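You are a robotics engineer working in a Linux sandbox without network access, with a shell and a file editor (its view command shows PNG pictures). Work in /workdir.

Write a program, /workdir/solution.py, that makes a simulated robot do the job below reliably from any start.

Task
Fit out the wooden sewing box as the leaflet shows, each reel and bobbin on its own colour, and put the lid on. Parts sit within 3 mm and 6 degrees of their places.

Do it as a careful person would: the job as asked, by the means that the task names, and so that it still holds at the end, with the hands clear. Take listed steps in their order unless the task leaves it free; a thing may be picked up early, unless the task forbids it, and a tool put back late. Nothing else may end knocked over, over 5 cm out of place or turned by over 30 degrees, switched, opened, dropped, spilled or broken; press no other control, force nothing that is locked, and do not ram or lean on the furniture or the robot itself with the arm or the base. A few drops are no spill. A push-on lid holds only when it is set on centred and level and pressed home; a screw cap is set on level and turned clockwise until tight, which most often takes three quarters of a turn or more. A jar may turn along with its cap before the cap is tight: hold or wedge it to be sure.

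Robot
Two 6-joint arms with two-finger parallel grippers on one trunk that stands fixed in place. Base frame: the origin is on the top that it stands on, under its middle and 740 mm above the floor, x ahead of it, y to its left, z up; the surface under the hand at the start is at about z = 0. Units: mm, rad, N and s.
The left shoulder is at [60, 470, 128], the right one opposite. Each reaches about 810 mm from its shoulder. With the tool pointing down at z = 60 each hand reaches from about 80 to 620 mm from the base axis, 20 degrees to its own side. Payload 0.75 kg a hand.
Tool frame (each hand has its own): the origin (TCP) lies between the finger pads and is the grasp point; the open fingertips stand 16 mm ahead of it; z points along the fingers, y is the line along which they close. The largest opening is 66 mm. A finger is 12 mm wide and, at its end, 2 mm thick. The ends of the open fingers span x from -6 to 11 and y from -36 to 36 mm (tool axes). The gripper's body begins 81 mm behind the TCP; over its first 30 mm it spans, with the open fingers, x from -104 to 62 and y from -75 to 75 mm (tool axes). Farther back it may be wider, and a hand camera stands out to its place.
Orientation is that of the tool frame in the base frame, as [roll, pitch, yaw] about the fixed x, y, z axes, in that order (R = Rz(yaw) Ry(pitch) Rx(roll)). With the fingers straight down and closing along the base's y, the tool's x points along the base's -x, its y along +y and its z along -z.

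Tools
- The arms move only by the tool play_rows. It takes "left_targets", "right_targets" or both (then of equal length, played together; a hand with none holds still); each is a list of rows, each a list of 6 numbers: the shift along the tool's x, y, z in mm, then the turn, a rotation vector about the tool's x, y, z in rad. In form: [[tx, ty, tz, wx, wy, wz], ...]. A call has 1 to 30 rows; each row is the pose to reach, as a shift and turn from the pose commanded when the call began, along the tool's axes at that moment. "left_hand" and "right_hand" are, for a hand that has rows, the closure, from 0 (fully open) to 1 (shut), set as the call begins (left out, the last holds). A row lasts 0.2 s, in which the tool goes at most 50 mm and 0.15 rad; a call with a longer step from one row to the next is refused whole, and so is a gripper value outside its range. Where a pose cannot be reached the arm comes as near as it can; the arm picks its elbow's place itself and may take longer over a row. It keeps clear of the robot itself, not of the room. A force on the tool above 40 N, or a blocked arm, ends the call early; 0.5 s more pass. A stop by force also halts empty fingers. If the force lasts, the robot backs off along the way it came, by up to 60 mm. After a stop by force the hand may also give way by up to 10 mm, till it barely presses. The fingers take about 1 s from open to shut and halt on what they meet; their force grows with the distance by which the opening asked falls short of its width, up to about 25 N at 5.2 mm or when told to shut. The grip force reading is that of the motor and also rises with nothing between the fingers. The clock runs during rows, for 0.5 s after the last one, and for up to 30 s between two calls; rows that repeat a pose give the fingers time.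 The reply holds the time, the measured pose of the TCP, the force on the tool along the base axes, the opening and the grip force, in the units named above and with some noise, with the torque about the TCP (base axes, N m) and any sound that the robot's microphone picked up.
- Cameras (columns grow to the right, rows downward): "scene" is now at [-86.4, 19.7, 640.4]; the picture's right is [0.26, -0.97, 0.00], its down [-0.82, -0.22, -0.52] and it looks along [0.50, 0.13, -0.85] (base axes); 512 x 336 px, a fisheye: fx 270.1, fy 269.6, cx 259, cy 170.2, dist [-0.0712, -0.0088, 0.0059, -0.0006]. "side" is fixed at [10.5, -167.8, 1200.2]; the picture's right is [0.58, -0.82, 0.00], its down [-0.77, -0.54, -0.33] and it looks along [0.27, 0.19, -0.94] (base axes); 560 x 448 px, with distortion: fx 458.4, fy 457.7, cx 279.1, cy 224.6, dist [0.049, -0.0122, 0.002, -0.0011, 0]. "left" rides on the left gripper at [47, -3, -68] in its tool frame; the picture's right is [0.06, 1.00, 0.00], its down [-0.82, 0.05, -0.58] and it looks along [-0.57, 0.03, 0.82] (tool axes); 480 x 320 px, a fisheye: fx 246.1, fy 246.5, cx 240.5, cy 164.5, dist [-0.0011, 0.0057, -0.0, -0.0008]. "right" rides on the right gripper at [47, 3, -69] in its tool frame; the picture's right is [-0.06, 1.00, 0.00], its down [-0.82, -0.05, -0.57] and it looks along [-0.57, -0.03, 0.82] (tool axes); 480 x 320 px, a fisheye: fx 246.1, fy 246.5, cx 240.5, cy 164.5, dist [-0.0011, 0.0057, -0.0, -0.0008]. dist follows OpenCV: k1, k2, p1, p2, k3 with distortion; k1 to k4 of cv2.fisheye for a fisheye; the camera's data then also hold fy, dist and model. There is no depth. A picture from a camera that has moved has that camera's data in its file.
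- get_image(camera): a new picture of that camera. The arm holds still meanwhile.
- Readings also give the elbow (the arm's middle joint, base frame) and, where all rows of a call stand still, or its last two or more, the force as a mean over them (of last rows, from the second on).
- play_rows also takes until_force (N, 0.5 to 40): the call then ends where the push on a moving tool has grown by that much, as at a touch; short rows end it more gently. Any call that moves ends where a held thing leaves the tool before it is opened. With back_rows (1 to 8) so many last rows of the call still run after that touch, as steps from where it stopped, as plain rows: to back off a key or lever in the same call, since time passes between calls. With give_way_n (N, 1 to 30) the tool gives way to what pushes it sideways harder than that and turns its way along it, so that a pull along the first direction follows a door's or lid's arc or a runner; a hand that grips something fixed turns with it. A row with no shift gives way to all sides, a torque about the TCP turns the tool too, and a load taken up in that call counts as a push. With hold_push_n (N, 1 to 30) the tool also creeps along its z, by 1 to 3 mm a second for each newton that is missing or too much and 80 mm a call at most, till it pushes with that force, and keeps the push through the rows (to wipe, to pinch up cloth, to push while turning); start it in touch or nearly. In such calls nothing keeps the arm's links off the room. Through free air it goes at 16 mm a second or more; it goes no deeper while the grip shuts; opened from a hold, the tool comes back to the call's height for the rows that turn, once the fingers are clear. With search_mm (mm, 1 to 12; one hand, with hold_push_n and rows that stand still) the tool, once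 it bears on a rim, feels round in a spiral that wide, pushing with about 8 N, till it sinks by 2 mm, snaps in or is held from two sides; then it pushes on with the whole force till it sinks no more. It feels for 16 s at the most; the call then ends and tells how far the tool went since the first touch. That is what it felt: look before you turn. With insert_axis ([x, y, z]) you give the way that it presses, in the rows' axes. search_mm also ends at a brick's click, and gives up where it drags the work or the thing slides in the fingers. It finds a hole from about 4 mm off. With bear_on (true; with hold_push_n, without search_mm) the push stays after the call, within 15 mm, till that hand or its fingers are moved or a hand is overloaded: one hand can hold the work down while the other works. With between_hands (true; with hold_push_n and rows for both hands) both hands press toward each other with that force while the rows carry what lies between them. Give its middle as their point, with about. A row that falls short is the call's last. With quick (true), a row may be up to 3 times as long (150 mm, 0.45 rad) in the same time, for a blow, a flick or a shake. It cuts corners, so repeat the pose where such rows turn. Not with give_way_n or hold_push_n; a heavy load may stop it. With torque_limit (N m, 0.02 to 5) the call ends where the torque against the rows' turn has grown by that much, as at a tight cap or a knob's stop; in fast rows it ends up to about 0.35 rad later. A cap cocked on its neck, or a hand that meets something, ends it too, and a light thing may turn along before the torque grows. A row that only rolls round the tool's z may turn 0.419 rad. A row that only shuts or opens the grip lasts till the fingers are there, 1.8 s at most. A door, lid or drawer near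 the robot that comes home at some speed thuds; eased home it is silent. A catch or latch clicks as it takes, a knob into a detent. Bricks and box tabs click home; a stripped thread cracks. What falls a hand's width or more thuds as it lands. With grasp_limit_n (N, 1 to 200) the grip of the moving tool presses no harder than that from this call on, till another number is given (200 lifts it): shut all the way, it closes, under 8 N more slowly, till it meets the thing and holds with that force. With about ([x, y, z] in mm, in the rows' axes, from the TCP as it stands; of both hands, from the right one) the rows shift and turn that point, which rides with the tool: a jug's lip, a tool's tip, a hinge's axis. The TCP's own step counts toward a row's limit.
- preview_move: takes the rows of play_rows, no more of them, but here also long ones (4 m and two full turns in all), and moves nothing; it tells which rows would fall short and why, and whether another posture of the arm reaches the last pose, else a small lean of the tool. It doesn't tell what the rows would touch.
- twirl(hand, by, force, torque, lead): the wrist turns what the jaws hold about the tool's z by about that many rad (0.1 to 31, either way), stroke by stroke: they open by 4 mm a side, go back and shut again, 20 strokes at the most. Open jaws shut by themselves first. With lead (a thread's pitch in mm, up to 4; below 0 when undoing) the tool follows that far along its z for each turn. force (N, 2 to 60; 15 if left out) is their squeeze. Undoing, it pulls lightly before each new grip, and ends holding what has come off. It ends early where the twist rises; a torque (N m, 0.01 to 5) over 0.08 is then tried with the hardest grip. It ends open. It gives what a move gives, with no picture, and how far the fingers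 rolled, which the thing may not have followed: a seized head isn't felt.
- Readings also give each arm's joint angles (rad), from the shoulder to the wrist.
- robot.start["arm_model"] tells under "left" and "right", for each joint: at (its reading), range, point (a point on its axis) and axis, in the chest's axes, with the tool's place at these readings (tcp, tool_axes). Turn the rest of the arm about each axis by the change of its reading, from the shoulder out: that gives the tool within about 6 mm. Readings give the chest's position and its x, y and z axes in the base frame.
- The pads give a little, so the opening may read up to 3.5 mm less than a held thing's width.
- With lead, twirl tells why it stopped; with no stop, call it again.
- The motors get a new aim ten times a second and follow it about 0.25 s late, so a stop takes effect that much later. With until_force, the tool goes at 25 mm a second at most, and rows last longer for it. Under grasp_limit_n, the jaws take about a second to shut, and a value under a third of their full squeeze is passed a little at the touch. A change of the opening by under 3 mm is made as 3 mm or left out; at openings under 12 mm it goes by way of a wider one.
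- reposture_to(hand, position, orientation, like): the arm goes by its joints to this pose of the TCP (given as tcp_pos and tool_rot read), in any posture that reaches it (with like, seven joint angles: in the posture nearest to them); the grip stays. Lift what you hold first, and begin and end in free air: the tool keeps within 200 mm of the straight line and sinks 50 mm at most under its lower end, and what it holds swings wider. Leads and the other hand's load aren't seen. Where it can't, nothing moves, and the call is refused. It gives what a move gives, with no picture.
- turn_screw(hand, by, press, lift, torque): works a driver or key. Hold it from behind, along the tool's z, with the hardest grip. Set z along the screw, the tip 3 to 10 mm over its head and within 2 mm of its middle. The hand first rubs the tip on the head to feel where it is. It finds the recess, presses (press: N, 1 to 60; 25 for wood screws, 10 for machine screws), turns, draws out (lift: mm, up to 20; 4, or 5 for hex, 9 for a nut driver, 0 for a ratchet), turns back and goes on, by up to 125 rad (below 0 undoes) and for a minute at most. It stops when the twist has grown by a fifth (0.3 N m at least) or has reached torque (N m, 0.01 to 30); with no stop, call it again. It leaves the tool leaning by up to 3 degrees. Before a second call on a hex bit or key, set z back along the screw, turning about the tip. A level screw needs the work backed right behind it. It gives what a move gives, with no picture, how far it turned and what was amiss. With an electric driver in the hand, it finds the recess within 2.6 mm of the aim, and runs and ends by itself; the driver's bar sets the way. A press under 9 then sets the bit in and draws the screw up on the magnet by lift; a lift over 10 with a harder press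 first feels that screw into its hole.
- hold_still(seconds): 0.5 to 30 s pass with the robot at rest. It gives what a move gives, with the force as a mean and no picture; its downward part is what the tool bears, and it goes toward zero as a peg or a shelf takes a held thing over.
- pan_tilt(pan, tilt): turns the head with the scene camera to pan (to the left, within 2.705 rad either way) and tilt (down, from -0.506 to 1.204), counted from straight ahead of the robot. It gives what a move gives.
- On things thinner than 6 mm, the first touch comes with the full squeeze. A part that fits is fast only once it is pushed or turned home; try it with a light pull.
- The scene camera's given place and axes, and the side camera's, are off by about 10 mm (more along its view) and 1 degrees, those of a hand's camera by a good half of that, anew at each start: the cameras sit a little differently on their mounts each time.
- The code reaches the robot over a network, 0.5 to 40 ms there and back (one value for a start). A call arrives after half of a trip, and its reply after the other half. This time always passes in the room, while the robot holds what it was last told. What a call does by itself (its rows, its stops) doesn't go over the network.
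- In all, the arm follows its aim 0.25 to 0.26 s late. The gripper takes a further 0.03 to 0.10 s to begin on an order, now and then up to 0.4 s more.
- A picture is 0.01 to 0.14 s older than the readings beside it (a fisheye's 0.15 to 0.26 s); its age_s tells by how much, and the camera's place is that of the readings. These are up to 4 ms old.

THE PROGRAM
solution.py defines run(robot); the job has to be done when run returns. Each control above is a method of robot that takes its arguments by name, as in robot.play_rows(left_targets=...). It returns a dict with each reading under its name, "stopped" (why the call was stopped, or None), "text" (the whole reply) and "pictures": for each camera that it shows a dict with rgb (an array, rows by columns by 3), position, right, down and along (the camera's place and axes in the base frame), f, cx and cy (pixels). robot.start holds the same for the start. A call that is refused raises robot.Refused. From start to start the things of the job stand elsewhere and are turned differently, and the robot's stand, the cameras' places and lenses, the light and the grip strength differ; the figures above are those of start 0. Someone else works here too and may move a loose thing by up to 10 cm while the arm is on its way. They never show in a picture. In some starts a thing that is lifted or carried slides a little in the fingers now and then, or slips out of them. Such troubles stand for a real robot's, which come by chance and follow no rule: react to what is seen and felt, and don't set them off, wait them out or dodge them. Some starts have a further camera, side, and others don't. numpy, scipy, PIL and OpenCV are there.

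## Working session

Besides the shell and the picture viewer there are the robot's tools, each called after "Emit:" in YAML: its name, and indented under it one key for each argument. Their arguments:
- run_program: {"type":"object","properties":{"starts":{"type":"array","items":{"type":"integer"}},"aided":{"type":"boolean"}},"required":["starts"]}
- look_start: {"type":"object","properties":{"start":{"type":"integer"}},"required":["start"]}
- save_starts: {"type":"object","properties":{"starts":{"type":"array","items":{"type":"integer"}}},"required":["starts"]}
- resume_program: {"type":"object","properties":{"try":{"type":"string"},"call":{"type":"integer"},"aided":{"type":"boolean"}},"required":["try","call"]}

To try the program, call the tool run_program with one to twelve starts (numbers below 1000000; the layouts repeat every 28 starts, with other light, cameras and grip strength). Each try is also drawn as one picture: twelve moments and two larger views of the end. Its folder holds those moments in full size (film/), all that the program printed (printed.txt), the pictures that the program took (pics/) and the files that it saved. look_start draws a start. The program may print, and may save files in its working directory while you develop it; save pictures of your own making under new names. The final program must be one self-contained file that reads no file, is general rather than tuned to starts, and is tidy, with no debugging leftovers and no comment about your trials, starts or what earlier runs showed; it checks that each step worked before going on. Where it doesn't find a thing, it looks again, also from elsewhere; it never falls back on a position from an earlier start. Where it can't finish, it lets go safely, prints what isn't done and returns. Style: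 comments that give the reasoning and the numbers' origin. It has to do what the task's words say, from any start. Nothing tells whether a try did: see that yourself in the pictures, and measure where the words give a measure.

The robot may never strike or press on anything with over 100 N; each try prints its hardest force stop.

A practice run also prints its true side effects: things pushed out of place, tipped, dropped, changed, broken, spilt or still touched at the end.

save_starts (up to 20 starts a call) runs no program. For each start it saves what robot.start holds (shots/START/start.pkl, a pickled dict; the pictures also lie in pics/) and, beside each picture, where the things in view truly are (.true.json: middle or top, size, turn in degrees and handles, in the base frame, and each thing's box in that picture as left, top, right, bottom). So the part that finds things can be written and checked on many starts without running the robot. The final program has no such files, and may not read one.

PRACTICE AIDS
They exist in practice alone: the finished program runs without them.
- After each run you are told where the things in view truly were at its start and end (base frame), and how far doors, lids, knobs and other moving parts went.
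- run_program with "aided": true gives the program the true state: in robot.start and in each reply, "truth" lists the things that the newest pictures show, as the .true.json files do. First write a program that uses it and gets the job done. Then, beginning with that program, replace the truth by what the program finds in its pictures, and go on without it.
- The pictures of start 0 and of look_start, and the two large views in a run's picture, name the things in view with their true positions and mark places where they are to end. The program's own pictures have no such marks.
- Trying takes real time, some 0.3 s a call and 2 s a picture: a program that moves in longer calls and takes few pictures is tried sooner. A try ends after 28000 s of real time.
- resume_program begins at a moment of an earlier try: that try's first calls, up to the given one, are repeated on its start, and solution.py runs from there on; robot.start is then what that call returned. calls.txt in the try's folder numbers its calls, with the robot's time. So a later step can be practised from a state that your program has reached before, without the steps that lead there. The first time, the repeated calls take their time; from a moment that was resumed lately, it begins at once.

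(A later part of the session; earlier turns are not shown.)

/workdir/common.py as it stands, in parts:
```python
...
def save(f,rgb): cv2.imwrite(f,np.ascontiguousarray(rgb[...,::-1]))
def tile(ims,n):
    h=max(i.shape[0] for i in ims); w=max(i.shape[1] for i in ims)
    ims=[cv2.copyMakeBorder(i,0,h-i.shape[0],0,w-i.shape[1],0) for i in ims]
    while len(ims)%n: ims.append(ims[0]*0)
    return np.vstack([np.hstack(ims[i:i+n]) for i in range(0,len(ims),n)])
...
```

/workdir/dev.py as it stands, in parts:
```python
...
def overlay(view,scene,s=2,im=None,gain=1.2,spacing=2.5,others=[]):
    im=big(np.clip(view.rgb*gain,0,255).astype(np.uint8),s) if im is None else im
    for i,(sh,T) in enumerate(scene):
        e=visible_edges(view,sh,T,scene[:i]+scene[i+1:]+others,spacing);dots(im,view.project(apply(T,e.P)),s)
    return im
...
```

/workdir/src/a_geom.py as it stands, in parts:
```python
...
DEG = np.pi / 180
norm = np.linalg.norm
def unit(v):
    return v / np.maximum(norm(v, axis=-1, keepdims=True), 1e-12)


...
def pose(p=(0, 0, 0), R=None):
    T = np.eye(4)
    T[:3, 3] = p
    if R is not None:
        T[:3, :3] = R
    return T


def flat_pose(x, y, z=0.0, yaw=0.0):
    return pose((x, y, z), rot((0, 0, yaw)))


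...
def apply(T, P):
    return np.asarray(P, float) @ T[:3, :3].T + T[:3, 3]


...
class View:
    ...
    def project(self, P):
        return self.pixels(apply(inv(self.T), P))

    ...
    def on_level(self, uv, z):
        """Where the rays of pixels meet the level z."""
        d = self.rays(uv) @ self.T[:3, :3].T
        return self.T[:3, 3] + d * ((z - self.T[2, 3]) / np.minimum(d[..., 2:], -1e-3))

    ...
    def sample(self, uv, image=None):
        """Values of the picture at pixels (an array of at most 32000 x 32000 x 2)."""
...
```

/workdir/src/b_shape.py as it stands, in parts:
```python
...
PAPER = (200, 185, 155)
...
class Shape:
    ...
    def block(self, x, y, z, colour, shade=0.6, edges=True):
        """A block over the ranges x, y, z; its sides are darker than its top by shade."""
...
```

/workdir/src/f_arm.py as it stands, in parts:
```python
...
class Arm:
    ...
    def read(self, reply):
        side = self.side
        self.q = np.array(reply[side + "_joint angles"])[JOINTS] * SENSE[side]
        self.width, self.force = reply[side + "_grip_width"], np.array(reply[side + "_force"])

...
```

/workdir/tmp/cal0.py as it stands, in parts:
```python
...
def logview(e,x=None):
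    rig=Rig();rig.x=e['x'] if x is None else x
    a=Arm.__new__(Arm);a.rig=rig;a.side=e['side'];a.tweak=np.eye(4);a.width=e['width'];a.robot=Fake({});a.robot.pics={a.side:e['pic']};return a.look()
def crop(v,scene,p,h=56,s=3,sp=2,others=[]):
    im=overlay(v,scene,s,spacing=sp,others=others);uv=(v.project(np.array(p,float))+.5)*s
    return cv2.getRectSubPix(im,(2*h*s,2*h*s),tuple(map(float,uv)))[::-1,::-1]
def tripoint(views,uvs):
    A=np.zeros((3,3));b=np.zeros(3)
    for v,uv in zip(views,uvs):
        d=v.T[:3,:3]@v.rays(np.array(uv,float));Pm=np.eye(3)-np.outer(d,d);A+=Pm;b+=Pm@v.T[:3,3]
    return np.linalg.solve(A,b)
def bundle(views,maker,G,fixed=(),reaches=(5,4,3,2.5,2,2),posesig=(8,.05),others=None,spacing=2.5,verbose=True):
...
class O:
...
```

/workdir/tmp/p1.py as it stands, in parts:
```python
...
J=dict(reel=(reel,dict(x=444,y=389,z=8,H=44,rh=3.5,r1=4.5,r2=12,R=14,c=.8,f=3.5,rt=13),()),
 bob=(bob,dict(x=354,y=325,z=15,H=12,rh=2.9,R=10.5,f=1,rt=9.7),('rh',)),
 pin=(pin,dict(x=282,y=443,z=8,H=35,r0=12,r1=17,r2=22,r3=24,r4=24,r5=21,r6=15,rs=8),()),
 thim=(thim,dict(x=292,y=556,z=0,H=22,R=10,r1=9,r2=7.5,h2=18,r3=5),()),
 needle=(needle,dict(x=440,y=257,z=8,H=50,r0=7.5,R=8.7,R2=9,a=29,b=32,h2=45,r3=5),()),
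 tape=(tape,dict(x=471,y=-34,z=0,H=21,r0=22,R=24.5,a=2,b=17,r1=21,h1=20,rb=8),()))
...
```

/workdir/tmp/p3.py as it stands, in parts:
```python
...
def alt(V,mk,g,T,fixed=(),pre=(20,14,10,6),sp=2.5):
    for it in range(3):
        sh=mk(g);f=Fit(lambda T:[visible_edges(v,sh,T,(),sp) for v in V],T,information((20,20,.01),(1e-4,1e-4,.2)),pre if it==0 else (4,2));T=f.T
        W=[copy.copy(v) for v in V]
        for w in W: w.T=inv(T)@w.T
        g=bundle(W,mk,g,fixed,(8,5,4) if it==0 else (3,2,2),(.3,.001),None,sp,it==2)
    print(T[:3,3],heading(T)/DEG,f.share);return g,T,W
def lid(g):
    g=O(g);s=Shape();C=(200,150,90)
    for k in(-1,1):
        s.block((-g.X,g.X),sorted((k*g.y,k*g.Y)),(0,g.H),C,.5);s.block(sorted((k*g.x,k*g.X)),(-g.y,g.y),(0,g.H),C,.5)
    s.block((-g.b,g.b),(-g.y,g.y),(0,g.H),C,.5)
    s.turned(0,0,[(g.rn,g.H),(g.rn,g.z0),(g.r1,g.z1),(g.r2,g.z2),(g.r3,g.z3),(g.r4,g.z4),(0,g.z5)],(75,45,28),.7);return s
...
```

```bash
cd /workdir; cat dev.py common.py py; echo ------; cat tmp/cal0.py; echo ------; cat tmp/p1.py; echo ------; cat tmp/p3.py; echo -----; cat exp1.py
```

```text
import glob,sys,time
sys.path.insert(0,'/workdir')
for _f in sorted(glob.glob('/workdir/src/[a-y]_*.py')): exec(compile(open(_f).read(),_f,'exec'))
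import pickle,json
from common import start,truth,save,tile,big
np.set_printoptions(suppress=True,linewidth=170,precision=2)
def render(view,scene,sub=1):
    r,c=np.mgrid[:view.h*sub,:view.w*sub];uv=(np.stack([c,r],-1).reshape(-1,2)+.5)/sub-.5
    out=[cast(scene,view.T[:3,3],view.rays(u)@view.T[:3,:3].T)[1] for u in np.array_split(uv,10*sub*sub)]
    return np.clip(np.vstack(out),0,255).reshape(view.h*sub,view.w*sub,3).astype(np.uint8)
def dots(im,uv,s,col=(0,255,255),r=1):
    for u in uv: cv2.circle(im,tuple(np.round(((u+.5)*s-.5)*8).astype(int).tolist()),r*8,col,-1,cv2.LINE_AA,3)
    return im
def overlay(view,scene,s=2,im=None,gain=1.2,spacing=2.5,others=[]):
    im=big(np.clip(view.rgb*gain,0,255).astype(np.uint8),s) if im is None else im
    for i,(sh,T) in enumerate(scene):
        e=visible_edges(view,sh,T,scene[:i]+scene[i+1:]+others,spacing);dots(im,view.project(apply(T,e.P)),s)
    return im
class Fake:
    def __init__(s,st): s.start=st;s.pics=st.get('pictures')
    def get_image(s,camera): return dict(pictures=s.pics)
import numpy as np, cv2, json, pickle, glob
def proj(cam,P):
    P=np.atleast_2d(np.asarray(P,float))-cam['position']
    x=P@cam['right'];y=P@cam['down'];z=P@cam['along']
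    d=cam['dist']
    if cam['model']=='fisheye':
        r=np.hypot(x,y);th=np.arctan2(r,z);t2=th*th
        k=th*(1+t2*(d[0]+t2*(d[1]+t2*(d[2]+t2*d[3]))))/np.maximum(r,1e-9)
        u,v=x*k,y*k
    else:
        x=x/z;y=y/z;r2=x*x+y*y;k=1+r2*(d[0]+r2*(d[1]+r2*d[4]))
        u=x*k+2*d[2]*x*y+d[3]*(r2+2*x*x);v=y*k+d[2]*(r2+2*y*y)+2*d[3]*x*y
    return np.stack([cam['f']*u+cam['cx'],cam['fy']*v+cam['cy']],-1)
def ortho(cam,x0,x1,y0,y1,z,s):
    xs=np.arange(x1,x0,-s);ys=np.arange(y1,y0,-s)
    Y,X=np.meshgrid(ys,xs)
    uv=proj(cam,np.stack([X.ravel(),Y.ravel(),np.full(X.size,z)],1)).reshape(*X.shape,2).astype(np.float32)
    return cv2.remap(cam['rgb'],uv[...,0],uv[...,1],cv2.INTER_CUBIC)
def start(s): return pickle.load(open(f'/workdir/shots/{s}/start.pkl','rb'))
def truth(s):
    th={}
    for f in glob.glob(f'/workdir/shots/{s}/pics/*.true.json'):
        for t in json.load(open(f))['things']: th[(t['name'],tuple(t['centre']))]=t
    return list(th.values())
def save(f,rgb): cv2.imwrite(f,np.ascontiguousarray(rgb[...,::-1]))
def tile(ims,n):
    h=max(i.shape[0] for i in ims); w=max(i.shape[1] for i in ims)
    ims=[cv2.copyMakeBorder(i,0,h-i.shape[0],0,w-i.shape[1],0) for i in ims]
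    while len(ims)%n: ims.append(ims[0]*0)
    return np.vstack([np.hstack(ims[i:i+n]) for i in range(0,len(ims),n)])
from scipy.spatial.transform import Rotation as Rot
def rv(v): return Rot.from_rotvec(v).as_matrix()
def logm(R): return Rot.from_matrix(R).as_rotvec()
def rpy(r): return Rot.from_euler('xyz',r).as_matrix()
def camR(c): 
    R=np.stack([c['right'],c['down'],c['along']],1);u,_,v=np.linalg.svd(R);return u@v
def withpose(c,R,p): return dict(c,position=np.array(p),right=R[:,0],down=R[:,1],along=R[:,2])
def big(im,s): return cv2.resize(im,None,fx=s,fy=s,interpolation=cv2.INTER_CUBIC)
#!/bin/bash
cd /workdir; PYTHONPATH=$PYTHONPATH:/workdir OMP_NUM_THREADS=1 OPENBLAS_NUM_THREADS=1 exec python "$@"
------
from dev import *
from scipy.spatial import cKDTree
def logview(e,x=None):
    rig=Rig();rig.x=e['x'] if x is None else x
    a=Arm.__new__(Arm);a.rig=rig;a.side=e['side'];a.tweak=np.eye(4);a.width=e['width'];a.robot=Fake({});a.robot.pics={a.side:e['pic']};return a.look()
def crop(v,scene,p,h=56,s=3,sp=2,others=[]):
    im=overlay(v,scene,s,spacing=sp,others=others);uv=(v.project(np.array(p,float))+.5)*s
    return cv2.getRectSubPix(im,(2*h*s,2*h*s),tuple(map(float,uv)))[::-1,::-1]
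def tripoint(views,uvs):
    A=np.zeros((3,3));b=np.zeros(3)
    for v,uv in zip(views,uvs):
        d=v.T[:3,:3]@v.rays(np.array(uv,float));Pm=np.eye(3)-np.outer(d,d);A+=Pm;b+=Pm@v.T[:3,3]
    return np.linalg.solve(A,b)
def bundle(views,maker,G,fixed=(),reaches=(5,4,3,2.5,2,2),posesig=(8,.05),others=None,spacing=2.5,verbose=True):
    G=dict(G);keys=[k for k in G if k not in fixed];T0=[getattr(v,'T0',v.T).copy() for v in views];G0=dict(G);I=np.eye(4)
    for v,T in zip(views,T0): v.T0=T
    for reach in reaches:
        Gj={k:x+1e-3*np.sin(1+i*7.3) for i,(k,x) in enumerate(G.items())}
        sh=maker(Gj);alts=[maker(dict(Gj,**{k:Gj[k]+1e-6})) for k in keys];data=[]
        for j,v in enumerate(views):
            e=visible_edges(v,sh,I,others or (),spacing=spacing)
            pl,w=e.measure(I,reach)
            Pall=sh.edges(v.T[:3,3],spacing)[0];ix=cKDTree(Pall).query(e.P)[1]
            dP=np.stack([(a.edges(v.T[:3,3],spacing)[0][ix]-Pall[ix])/1e-6 for a in alts],2).astype(np.float32)
            data.append([e.P.copy(),pl@v.T[:3,:3],w,dP])
        for it in range(4):
            n=len(keys);H=np.eye(n)/25;b=np.array([(G0[k]-G[k]) for k in keys])/25;back=[];rs=[]
            for j,(v,(P,pl,w,dP)) in enumerate(zip(views,data)):
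                d=P-v.T[:3,3];m=pl@v.T[:3,:3].T*v.f/norm(d,axis=1)[:,None];r=(m*d).sum(1);W=w/(1+(r/(reach/5))**2);rs.append(abs(r[w>.3]))
                A=np.c_[-m,np.cross(m,d)];B=np.einsum('ni,nik->nk',m,dP);pr=1/np.repeat(posesig,3)**2
                Haa=A.T*W@A+np.diag(pr);Hab=A.T*W@B;ba=-A.T*W@r-pr*gap(v.T,T0[j]);K=np.linalg.inv(Haa)
                H+=B.T*W@B-Hab.T@K@Hab;b+=-B.T*W@r-Hab.T@K@ba;back.append((K,Hab,ba))
            x=np.linalg.solve(H,b)
            for k,xx in zip(keys,x):G[k]+=xx
            for v,dd,(K,Hab,ba) in zip(views,data,back): v.T=step(v.T,K@(ba-Hab@x));dd[0]+=dd[3]@x
    if verbose: print({k:round(float(x),2) for k,x in G.items()},'median',np.median(np.concatenate(rs)).round(2),np.mean(np.concatenate(rs)<1).round(2))
    return G
class O:
    def __init__(s,g): s.__dict__.update(g)
COL={k[0]:v for k,v in COLOURS.items()}
------
exec(open('tmp/cal0.py').read())
L=pickle.load(open('runs/013_start0/log.pkl','rb'))['log']
class O:
    def __init__(s,g): s.__dict__.update(g)
def tu(s,g,prof,col,shade=.6,rims=True): return s.turned(g.x,g.y,[(r,z+g.z) for r,z in prof],col,shade,rims)
def reel(g,c='b'):
    g=O(g);s=Shape();H=g.H
    tu(s,g,[(g.rh,H),(g.rh,0)],DIM);tu(s,g,[(g.rh,H),(g.r1,H)],WOOD);tu(s,g,[(g.r1,H),(g.r2,H)],COL[c])
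    tu(s,g,[(g.r2,H),(g.R,H-g.c),(g.R,H-g.f),(g.rt,H-g.f)],WOOD,.7);tu(s,g,[(g.rt,H-g.f),(g.rt,g.f)],COL[c],.5);tu(s,g,[(g.rt,g.f),(g.R,g.f),(g.R,g.c),(g.r2,0)],WOOD,.6)
    return s
def bob(g):
    g=O(g);s=Shape();H=g.H
    tu(s,g,[(g.rh,H),(g.rh,0)],DIM);tu(s,g,[(g.rh,H),(g.R,H),(g.R,H-g.f),(g.rt,H-g.f),(g.rt,g.f),(g.R,g.f),(g.R,0),(g.rh,0)],COL['y'],.55)
    return s
def pin(g):
    g=O(g);s=Shape();zs=[0,3,8,14,21,27,32]
    tu(s,g,[(g.r0,0),(g.r1,3),(g.r2,8),(g.r3,14),(g.r4,21),(g.r5,27),(g.r6,32),(g.rs,g.H)],(140,30,30),.7,False);tu(s,g,[(g.rs,g.H),(0,g.H)],(45,90,45));return s
def thim(g):
    g=O(g);s=Shape();tu(s,g,[(g.R,0),(g.R,2),(g.r1,3),(g.r2,g.h2),(g.r3,g.H-1),(0,g.H)],(150,138,130),.7);return s
def needle(g):
    g=O(g);s=Shape();B=(85,50,28);tu(s,g,[(0,0),(g.r0,0),(g.R,1.5),(g.R,g.a)],B,.7);tu(s,g,[(g.R,g.a),(g.R2,g.a),(g.R2,g.b)],BRASS,.8);tu(s,g,[(g.R2,g.b),(g.R2,g.h2),(g.r3,g.H-1.5),(0,g.H)],B,.7);return s
def tape(g):
    g=O(g);s=Shape();B=(200,85,105);tu(s,g,[(0,0),(g.r0,0),(g.R,g.a),(g.R,g.b),(g.r1,g.h1),(g.rb,g.h1)],B,.7);tu(s,g,[(g.rb,g.h1),(g.rb,g.H),(0,g.H)],(200,190,170),.6);return s
J=dict(reel=(reel,dict(x=444,y=389,z=8,H=44,rh=3.5,r1=4.5,r2=12,R=14,c=.8,f=3.5,rt=13),()),
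 bob=(bob,dict(x=354,y=325,z=15,H=12,rh=2.9,R=10.5,f=1,rt=9.7),('rh',)),
 pin=(pin,dict(x=282,y=443,z=8,H=35,r0=12,r1=17,r2=22,r3=24,r4=24,r5=21,r6=15,rs=8),()),
 thim=(thim,dict(x=292,y=556,z=0,H=22,R=10,r1=9,r2=7.5,h2=18,r3=5),()),
 needle=(needle,dict(x=440,y=257,z=8,H=50,r0=7.5,R=8.7,R2=9,a=29,b=32,h2=45,r3=5),()),
 tape=(tape,dict(x=471,y=-34,z=0,H=21,r0=22,R=24.5,a=2,b=17,r1=21,h1=20,rb=8),()))
ims=[]
J['reelr']=(lambda g:reel(g,'r'),dict(J['reel'][1],x=151,y=360,z=0),())
N=dict(reel='blue cotton reel',bob='yellow plastic bobbin',pin='pincushion',thim='silver thimble',needle='needle case')
for n,tag in N.items():
    mk,g,fx=J[n]
    V=[logview(e) for e in L if e['tag']==tag]
    oth=[(Shape().block((200,470),(230,480),(0,7.5),(200,155,90),edges=False),np.eye(4))] if n in('bob','pin') else None
    g['z']-=2.6
    g=bundle(V,mk,g,[k for k in g if k not in'xyz'],(10,8,5,3),(.7,.003),oth,1.2,False)
    g=bundle(V,mk,g,fx,(3,2,2,1.5),(.3,.001),oth,1.2)
    for v in (V[0],V[2]): ims.append(crop(v,[(mk(g),np.eye(4))],(g['x'],g['y'],g['z']+g['H']/2),44))
save('tmp/a.png',tile(ims,5))
------
exec(open('tmp/cal0.py').read())
L=pickle.load(open('runs/014_start0/log.pkl','rb'))['log'];X=L[-1]['x']
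def alt(V,mk,g,T,fixed=(),pre=(20,14,10,6),sp=2.5):
    for it in range(3):
        sh=mk(g);f=Fit(lambda T:[visible_edges(v,sh,T,(),sp) for v in V],T,information((20,20,.01),(1e-4,1e-4,.2)),pre if it==0 else (4,2));T=f.T
        W=[copy.copy(v) for v in V]
        for w in W: w.T=inv(T)@w.T
        g=bundle(W,mk,g,fixed,(8,5,4) if it==0 else (3,2,2),(.3,.001),None,sp,it==2)
    print(T[:3,3],heading(T)/DEG,f.share);return g,T,W
def lid(g):
    g=O(g);s=Shape();C=(200,150,90)
    for k in(-1,1):
        s.block((-g.X,g.X),sorted((k*g.y,k*g.Y)),(0,g.H),C,.5);s.block(sorted((k*g.x,k*g.X)),(-g.y,g.y),(0,g.H),C,.5)
    s.block((-g.b,g.b),(-g.y,g.y),(0,g.H),C,.5)
    s.turned(0,0,[(g.rn,g.H),(g.rn,g.z0),(g.r1,g.z1),(g.r2,g.z2),(g.r3,g.z3),(g.r4,g.z4),(0,g.z5)],(75,45,28),.7);return s
V=[logview(e,X) for e in L if e['tag']=='lid']
v=V[0];save('tmp/b.png',v.rgb)
m=((v.smooth.max(2)<110)&v.free&(v.smooth[...,0]>1.3*v.smooth[...,2])).astype(np.uint8);n,lab,st,c=cv2.connectedComponentsWithStats(cv2.erode(m,np.ones((7,7))));p=v.on_level(c[1+st[1:,4].argmax()],25);print(p)
g=dict(X=134,Y=90,x=117,y=73,H=7,b=11,rn=8,z0=13,r1=11,z1=17,r2=13,z2=25,r3=11,z3=32,r4=7,z4=35,z5=36)
best=max(((Fit(lambda T:[visible_edges(v,lid(g),T) for v in V[:2]],flat_pose(p[0],p[1],0,a*DEG),information((20,20,.01),(1e-4,1e-4,.2)),(16,10,6))) for a in range(0,180,10)),key=lambda f:f.share*f.count)
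g,T,W=alt(V,lid,g,best.T,('z0','z1','z2','z3'),(6,4))
ims=[overlay(w,[(lid(g),np.eye(4))],2)[::-1,::-1][140:] for w in (W[2],W[4])]
def rack(g):
    g=O(g);s=Shape();C=(185,150,100)
    s.block((-g.X,g.X),(g.y0,g.y1),(0,g.H),C,.55)
    for x in(-g.cx,g.cx):
        for y in((g.a0,-32-g.s),(-32+g.s,-g.s),(g.s,32-g.s),(32+g.s,g.a1)): s.block((x-g.cw,x+g.cw),y,(g.H,g.ch),C,.55)
    for y in(0,32):
        s.block((-g.l,g.l),(y-g.t,y+g.t),(g.nz,g.top),C,.55)
        for k in(-1,1): s.block(sorted((k*g.n,k*g.l)),(y-g.t,y+g.t),(g.H,g.nz),C,.55)
    s.block((-g.L,g.L),(-32-g.t,-32+g.t),(g.H,g.mz),C,.55)
    for x in((-g.L,-44-g.m),(-44+g.m,44-g.m),(44+g.m,g.L)): s.block(x,(-32-g.t,-32+g.t),(g.mz,g.top),C,.55)
    return s
V=[logview(e,X) for e in L if e['tag']=='rack']
g=dict(X=62,y0=-46,y1=46,H=8,cx=48,cw=7,ch=26,a0=-44,a1=44,s=2.4,l=90,t=2,nz=30,top=52,n=2.3,L=134,mz=30,m=2.3)
g,T,W=alt(V,rack,g,flat_pose(303,-109,0,-13*DEG),('s',),(8,6,4))
ims+=[overlay(w,[(rack(g),np.eye(4))],2)[::-1,::-1][140:] for w in (W[0],W[4])]
save('tmp/a.png',cv2.resize(tile(ims,2),None,fx=.8,fy=.8,interpolation=cv2.INTER_AREA))
-----
import pickle
np.set_printoptions(suppress=True,linewidth=170,precision=2)
LOG=[];MOV=[]
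def snap(a,tag):
    o=a.robot.get_image(camera=a.side);real=a.robot
    class F:
        def get_image(s,camera): return o
    a.robot=F();v=a.look();a.robot=real
    LOG.append(dict(side=a.side,pic=o['pictures'][a.side],tag=tag,q=a.q,width=a.width,x=a.rig.x.copy()));return v
def go(a,T,rest=3,hi=150):
    here=a.tool;z=max(hi,here[2,3],T[2,3]);a.tweak=np.eye(4)
    if slack(a.side,a.joints(T))<0 or chain(a.side,a.joints(T))[1][2,1]>560: print('unreachable',T[:3,3],a.joints(T));return False
    while slack(a.side,a.joints(raised(T,z-T[2,3])))<0: z-=5
    if here[2,3]<hi-20: a.line(raised(here,hi-here[2,3]))
    a.swing(raised(T,z-T[2,3]),rest=rest if z-T[2,3]<1 else 0)
    if z-T[2,3]>=1: a.line(T,rest=rest)
    MOV.append((a.side,a.q.copy(),a.aim.copy(),a.way.copy(),'go'))
    return True
def look(a,target,az,el,dist,tag):
    R=pointing(az,el+12*DEG-35*DEG);d=np.array([np.cos(az)*np.sin(el),np.sin(az)*np.sin(el),-np.cos(el)])
    T=pose(np.array(target)-d*dist-R@[47,0,-68.5],R)
    try:
        if go(a,T): return snap(a,tag)
    except Trouble as e: print(tag,e)
def run(robot):
    try: run2(robot)
    finally: pickle.dump(dict(log=LOG,mov=MOV,fine=FINE,start=robot.start),open('log.pkl','wb'))
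FINE=[]
def run2(robot):
    rig=Rig();L=Arm(robot,rig,'left');R=Arm(robot,rig,'right')
    tr={t['name']:t for t in robot.start['truth']};b=tr['wooden sewing box'];TB=flat_pose(*b['centre'][:2],0,b['yaw']*DEG);rig.put_box(TB,5)
    park={L:pose((330,430,230),pointing()),R:pose((330,-430,230),pointing())}
    for a in(L,R): a.sync();go(a,park[a]);print(a.learn_mount(snap(a,'finger')).share)
    def boxview(a,t,daz,el,dist,slide=0):
        p=apply(TB,t);az=np.arctan2(*(p-SHOULDER[a.side])[1::-1]);v=look(a,p,az+daz,el*DEG,dist,'box')
        if v is not None:
            f=see_box(rig,a,v,slide=slide);LOG[-1]['T']=v.T
            0 and print(a.side,f and (f.count,round(f.share,2),round(f.surprise,1)),(v.T[:3,3]-rig.camera(a.side,v.q)[:3,3]))
    first=b['centre'][1]>80
    for a in(L,R):
        for i,(daz,el,dist) in enumerate(((0,30,280),(.8,25,260),(-.8,25,260),(0,55,300),(0,15,220),(1.6,20,230),(-1.6,20,230),(.4,45,200))): boxview(a,(0,0,30),daz,el,dist,30 if i<3 else 0)
        if a is L and first:
            for p,az,el,dist in(((354,360,8),0,10,300),((354,360,8),-.5,35,280),((560,120,120),-.5,55,330),((560,120,120),0,55,330),((560,200,60),-.2,50,200)): look(a,p,az,el*DEG,dist,'board' if p[2]<10 else 'leaflet')
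        if a is R and first:
            p=np.array(tr['round tape measure']['centre'])
            for az,el,dist in((.8,35,160),(.5,45,170),(1.1,45,170),(.2,55,170)): look(a,p,az,el*DEG,dist,'round tape measure')
            for t,az,el,dist in(((296,-140,30),1.35,50,200),((303,-109,30),1.35,20,200),((303,-109,30),.3,30,200),((303,-109,30),2.4,30,200),((380,-130,30),.3,25,150),((220,-100,30),2,25,150)): look(a,t,az,el*DEG,dist,'rack')
            for t,az,el,dist in(((300,-360,10),0,10,270),((300,-360,10),1.2,30,230),((300,-360,20),.5,55,170),((300,-360,20),-.6,50,190),((380,-300,10),.8,55,160)): look(a,t,az,el*DEG,dist,'lid')
            look(a,(560,120,120),.6,62*DEG,400,'leaflet')
        go(a,park[a])
    print(rig.x[:6]*1e3,rig.x[15:21]*1e3,rig.x[12:15],rig.x[27:])
    rng=np.random.default_rng(0)
    for a,k in((L,1),):
      for i in range(8):
        r=rng.uniform(380,560);az=-k*rng.uniform(.5,1.2)
        T0=pose(SHOULDER[a.side]*[1,1,0]+[r*np.cos(az),r*np.sin(az),rng.uniform(120,130)],pointing(az+rng.uniform(-1,1),rng.uniform(0,.3)))
        if not go(a,T0,rest=1,hi=130): continue
        for rep in range(2):
          tip=np.array([0,0,35.]);goal=apply(a.tool,tip)+np.r_[rng.normal(0,1.5,2),0];errs=[]
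          for it in range(7):
            e=(goal-apply(a.tool,tip));errs.append(norm(e[:2]).round(1))
            J=jacobian(a.side,a.q,apply(a.tool,tip))[:2,[3,4]];d=np.linalg.solve(J,e[:2]);aim=a.aim.copy()
            for j,dj in zip((3,4),d):
                if abs(dj)<.0009: continue
                if np.sign(dj)==a.way[j]: aim[j]+=dj
                else: a.way[j]=np.sign(dj);aim[j]=a.q[j]+dj-.5*a.lag(a.q,a.way)[j]
            q0=a.q.copy();a.play([aim]*2);FINE.append((q0,d,aim,a.q.copy()))
          print('fine',np.array(errs))
    go(L,park[L])
```

View /workdir/start0/pics/000_scene.png

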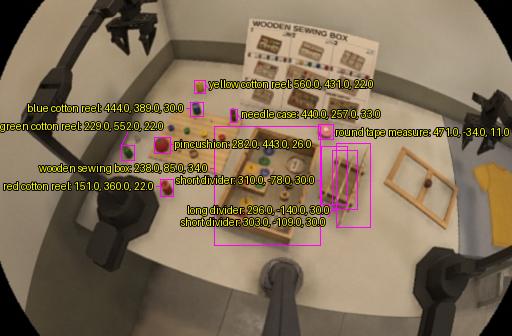

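```bash
cd /workdir; cat > tmp/p4.py <<'E'
exec(open('tmp/cal0.py').read())
L=pickle.load(open('runs/014_start0/log.pkl','rb'))['log'];X=L[-1]['x']
V=[logview(e,X) for e in L if e['tag']=='lid']
save('tmp/a.png',tile([v.rgb for v in V]+[logview(L[8],X).rgb],3))
E
./py tmp/p4.py
```

```text
(no output)
```

View /workdir/tmp/a.png

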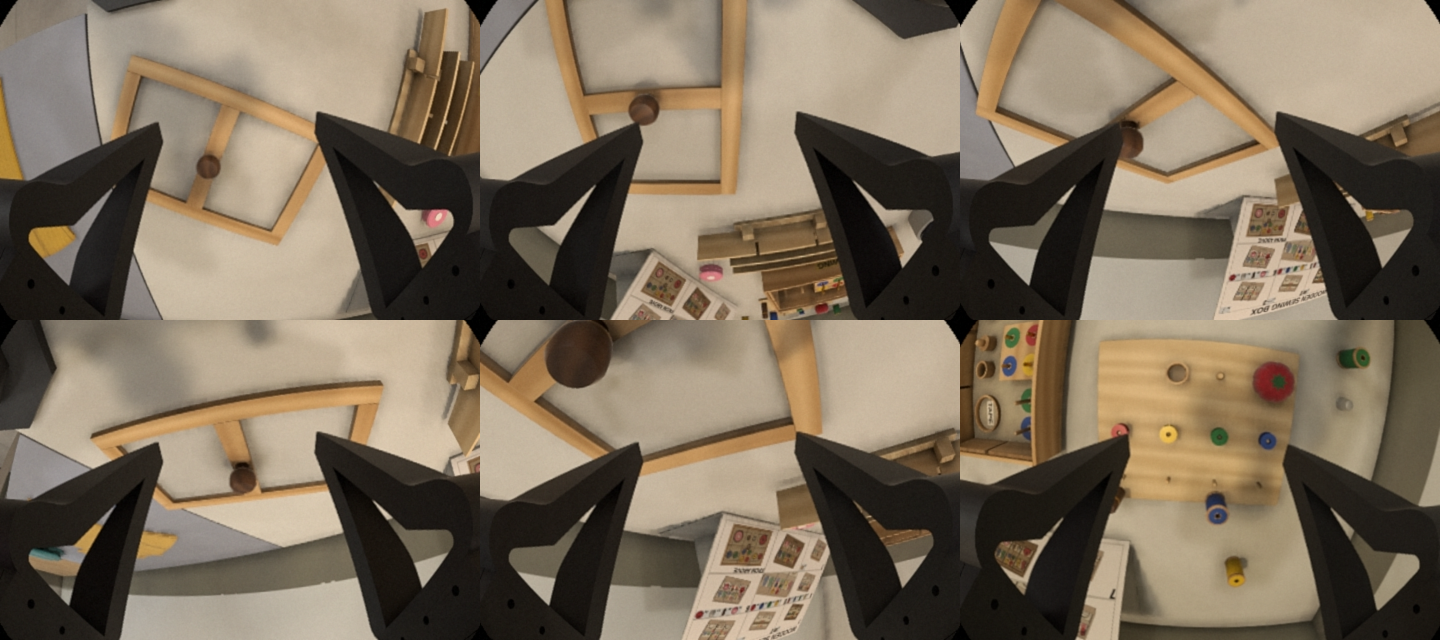

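```bash
cd /workdir; cat > tmp/p4.py <<'E'
src=open('tmp/p3.py').read()
exec(src[:src.index("V=[logview")])
V=[logview(e,X) for e in L if e['tag']=='lid']
p=tripoint(V,[(208,167),(163,109),(168,141),(243,158),(99,34)]);print(p)
c=V[0].on_level(np.array([[132,57],[277,243.]]),8);print(c,c.mean(0),norm(c[0]-c[1]))
c2=V[0].on_level(np.array([[132,57],[318,120.]]),8);yaw=np.arctan2(*(c2[1]-c2[0])[1::-1]);print(yaw/DEG)
g=dict(X=134,Y=90,x=117,y=73,H=8,b=11,rn=8,z0=13,r1=11,z1=17,r2=13,z2=25,r3=11,z3=32,r4=7,z4=35,z5=36)
g,T,W=alt(V,lid,g,flat_pose(p[0],p[1],0,yaw),('z0','z1','z2','z3'),(8,6,4))
ims=[overlay(w,[(lid(g),np.eye(4))],2)[::-1,::-1][140:] for w in (W[2],W[4],W[3])]
ims.append(tile([crop(w,[(lid(g),np.eye(4))],(0,0,20),30,4) for w in W]+[crop(w,[],(0,0,20),30,4) for w in W[1:4]],4))
save('tmp/a.png',cv2.resize(tile(ims,2),None,fx=.8,fy=.8,interpolation=cv2.INTER_AREA))
E
./py tmp/p4.py
```

```text
[ 359.14 -400.4    21.87]
[[ 223.53 -480.91    8.  ]
 [ 489.06 -318.73    8.  ]] [ 356.3  -399.82    8.  ] 311.13051793674737
66.8895894401295
{'X': 132.79, 'Y': 88.87, 'x': 112.95, 'y': 69.06, 'H': 6.84, 'b': 11.02, 'rn': 6.9, 'z0': 13.0, 'r1': 11.42, 'z1': 17.0, 'r2': 13.97, 'z2': 25.0, 'r3': 12.25, 'z3': 32.0, 'r4': 10.88, 'z4': 33.97, 'z5': 36.0} median 0.16 0.98
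[ 357.05 -400.32   -0.04] 64.70183290084981 0.9341887417218543
```

View /workdir/tmp/a.png

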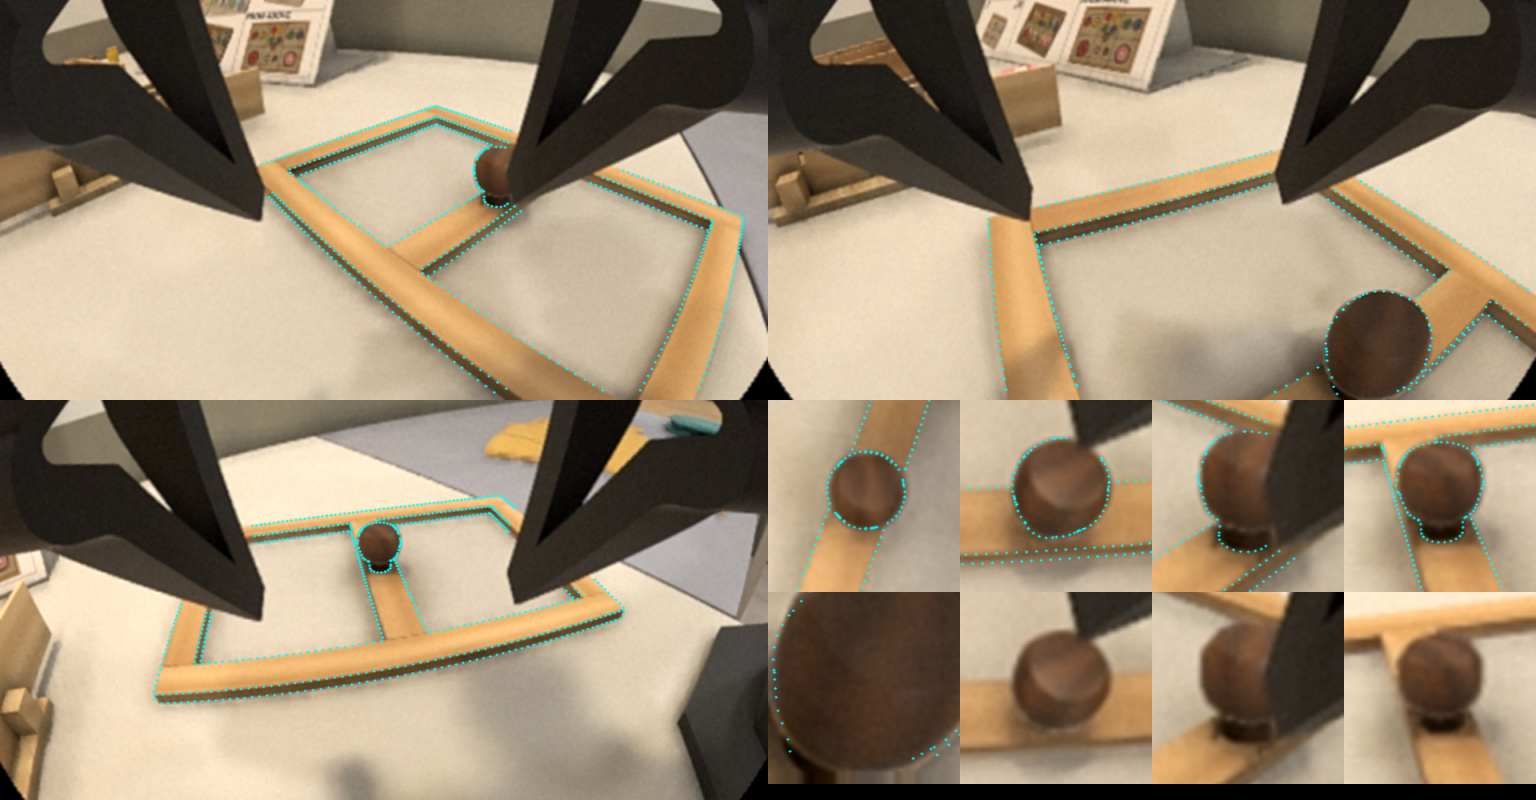

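```bash
cd /workdir; cat > tmp/p5.py <<'E'
src=open('tmp/p1.py').read()
exec(src[:src.index("ims=[]")])
L4=pickle.load(open('runs/014_start0/log.pkl','rb'))['log'];X=L4[-1]['x']
ims=[]
for n,V in (('tape',[logview(e,X) for e in L4 if e['tag']=='round tape measure']),('thim',[logview(e) for e in L if e['tag']=='silver thimble'])):
    mk,g,fx=J[n]
    g=bundle(V,mk,g,[k for k in g if k not in'xyz'],(10,8,5,3),(.7,.003),None,1.2,False)
    g=bundle(V,mk,g,fx,(3,2,2,1.5),(.3,.001),None,1.2)
    for v in V[:3]: ims.append(crop(v,[(mk(g),np.eye(4))],(g['x'],g['y'],g['z']+g['H']/2),44))
    for v in V[:2]: ims.append(crop(v,[],(g['x'],g['y'],g['z']+g['H']/2),44))
save('tmp/a.png',tile(ims,5))
save('tmp/b.png',tile([logview(L4[i],X).rgb[::-1,::-1] for i in (9,10,11,12,32,8)],3))
E
./py tmp/p5.py
```

```text
{'x': 470.71, 'y': -38.25, 'z': -0.57, 'H': 20.96, 'r0': 22.0, 'R': 24.25, 'a': 1.71, 'b': 17.1, 'r1': 20.76, 'h1': 20.93, 'rb': 7.73} median 0.11 0.99
{'x': 295.69, 'y': 554.8, 'z': -0.53, 'H': 21.89, 'R': 9.59, 'r1': 9.88, 'r2': 6.44, 'h2': 20.91, 'r3': 6.4} median 0.19 0.93
```

View /workdir/tmp/a.png

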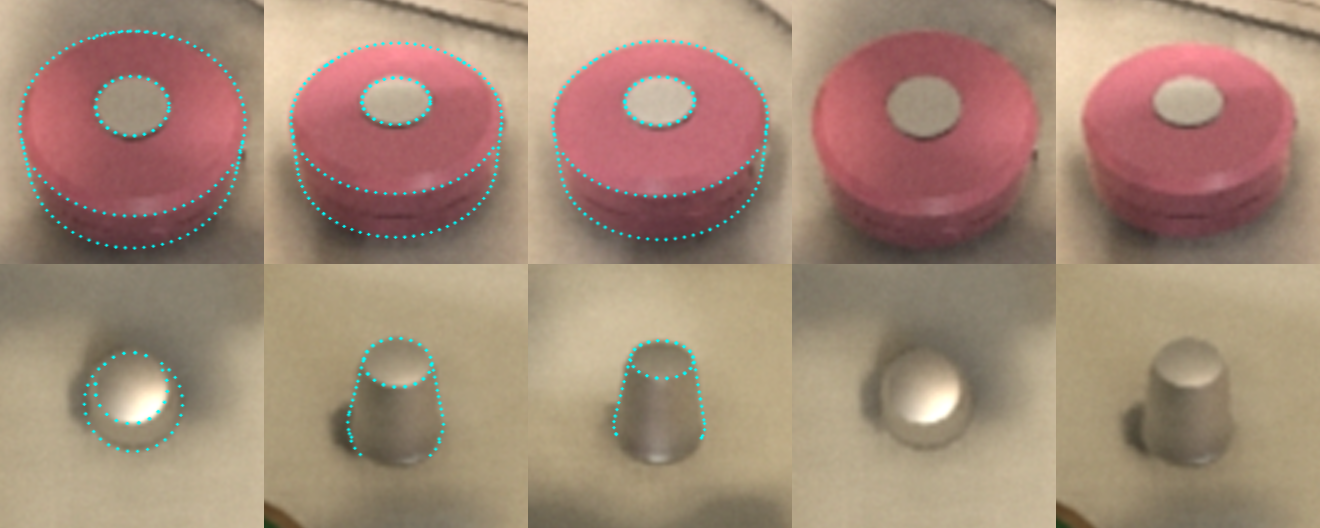

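View /workdir/tmp/b.png

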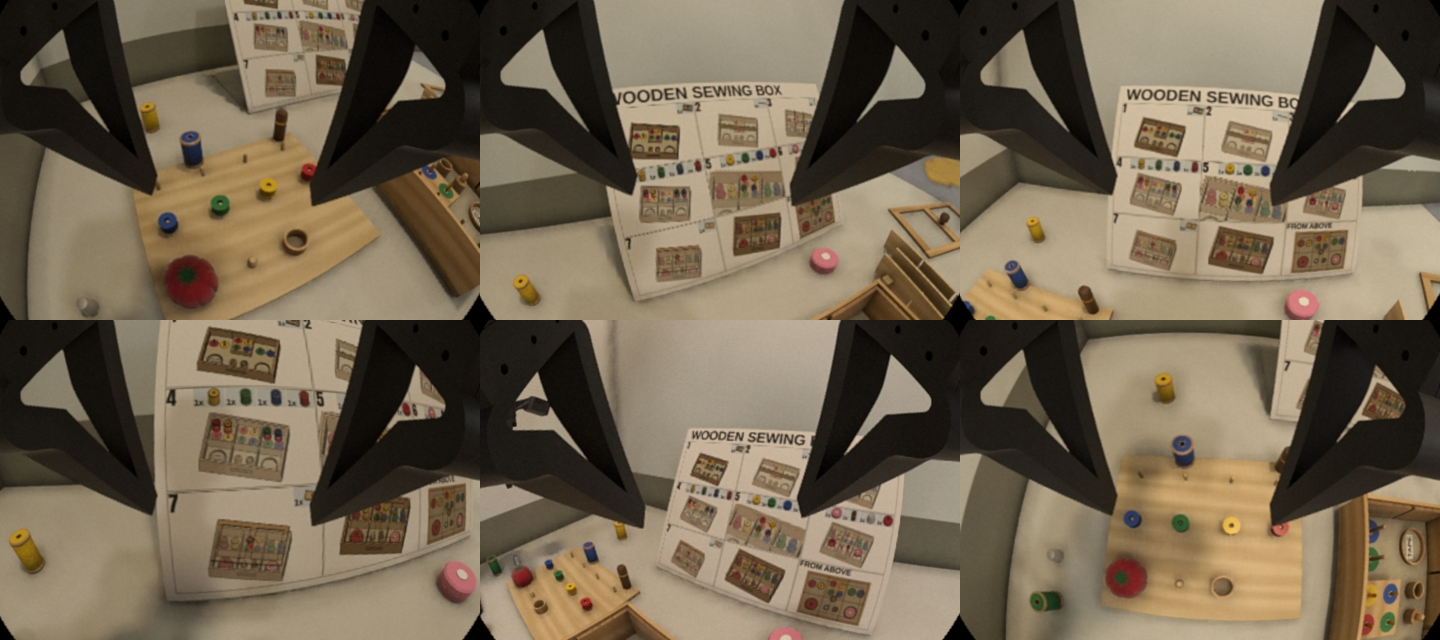

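```bash
cd /workdir; cat > tmp/p6.py <<'E'
exec(open('tmp/cal0.py').read())
L4=pickle.load(open('runs/014_start0/log.pkl','rb'))['log'];X=L4[-1]['x']
V={i:logview(L4[i],X) for i in (8,9,10,11,12,32)}
BL=tripoint([V[10],V[11],V[12],V[32]],[(321,19),(331,49),(311,39),(302,76)])
TL=tripoint([V[11],V[32]],[(319,234),(271,211)])
BR=V[11].on_level(np.array([85,44.]),0)
print(BL,TL,BR,norm(BL-BR),norm(TL-BL),(TL-BL)@unit(BR-BL))
def card(g):
    g=O(g);s=Shape();return s.block((-g.W,g.W),(0,g.H),(-2,0),PAPER)
ex=unit((BR-BL)*[1,1,0]);ey=unit(TL-BL-ex*((TL-BL)@ex));T=pose((BL+BR)/2*[1,1,0],np.stack([ex,ey,np.cross(ex,ey)],1));print(T,np.arcsin(ey[2])/DEG)
ims=[]
for i in (10,11,32,12):
    y,x=np.mgrid[380:-20:-1,-230:230];P=apply(T,np.stack([x,y,0*x],-1));ims.append(V[i].sample(V[i].project(P),V[i].rgb))
for i in (8,9):
    x,y=np.mgrid[550:150:-1,580:120:-1];ims.append(V[i].sample(V[i].project(np.stack([x,y,0*x+8],-1)),V[i].rgb))
save('tmp/a.png',np.clip(tile(ims,3)*1.25,0,255).astype(np.uint8))
E
./py tmp/p6.py
```

```text
[527.03 258.77   6.5 ] [674.72 261.56 264.84] [ 524.11 -157.28    0.  ] 416.10238999782143 297.5900017022872 -7.8657769392844585
[[ -0.01   0.5   -0.87 525.57]
 [ -1.    -0.     0.01  50.75]
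 [ -0.     0.87   0.5    0.  ]
 [  0.     0.     0.     1.  ]] 60.2470949361471
```

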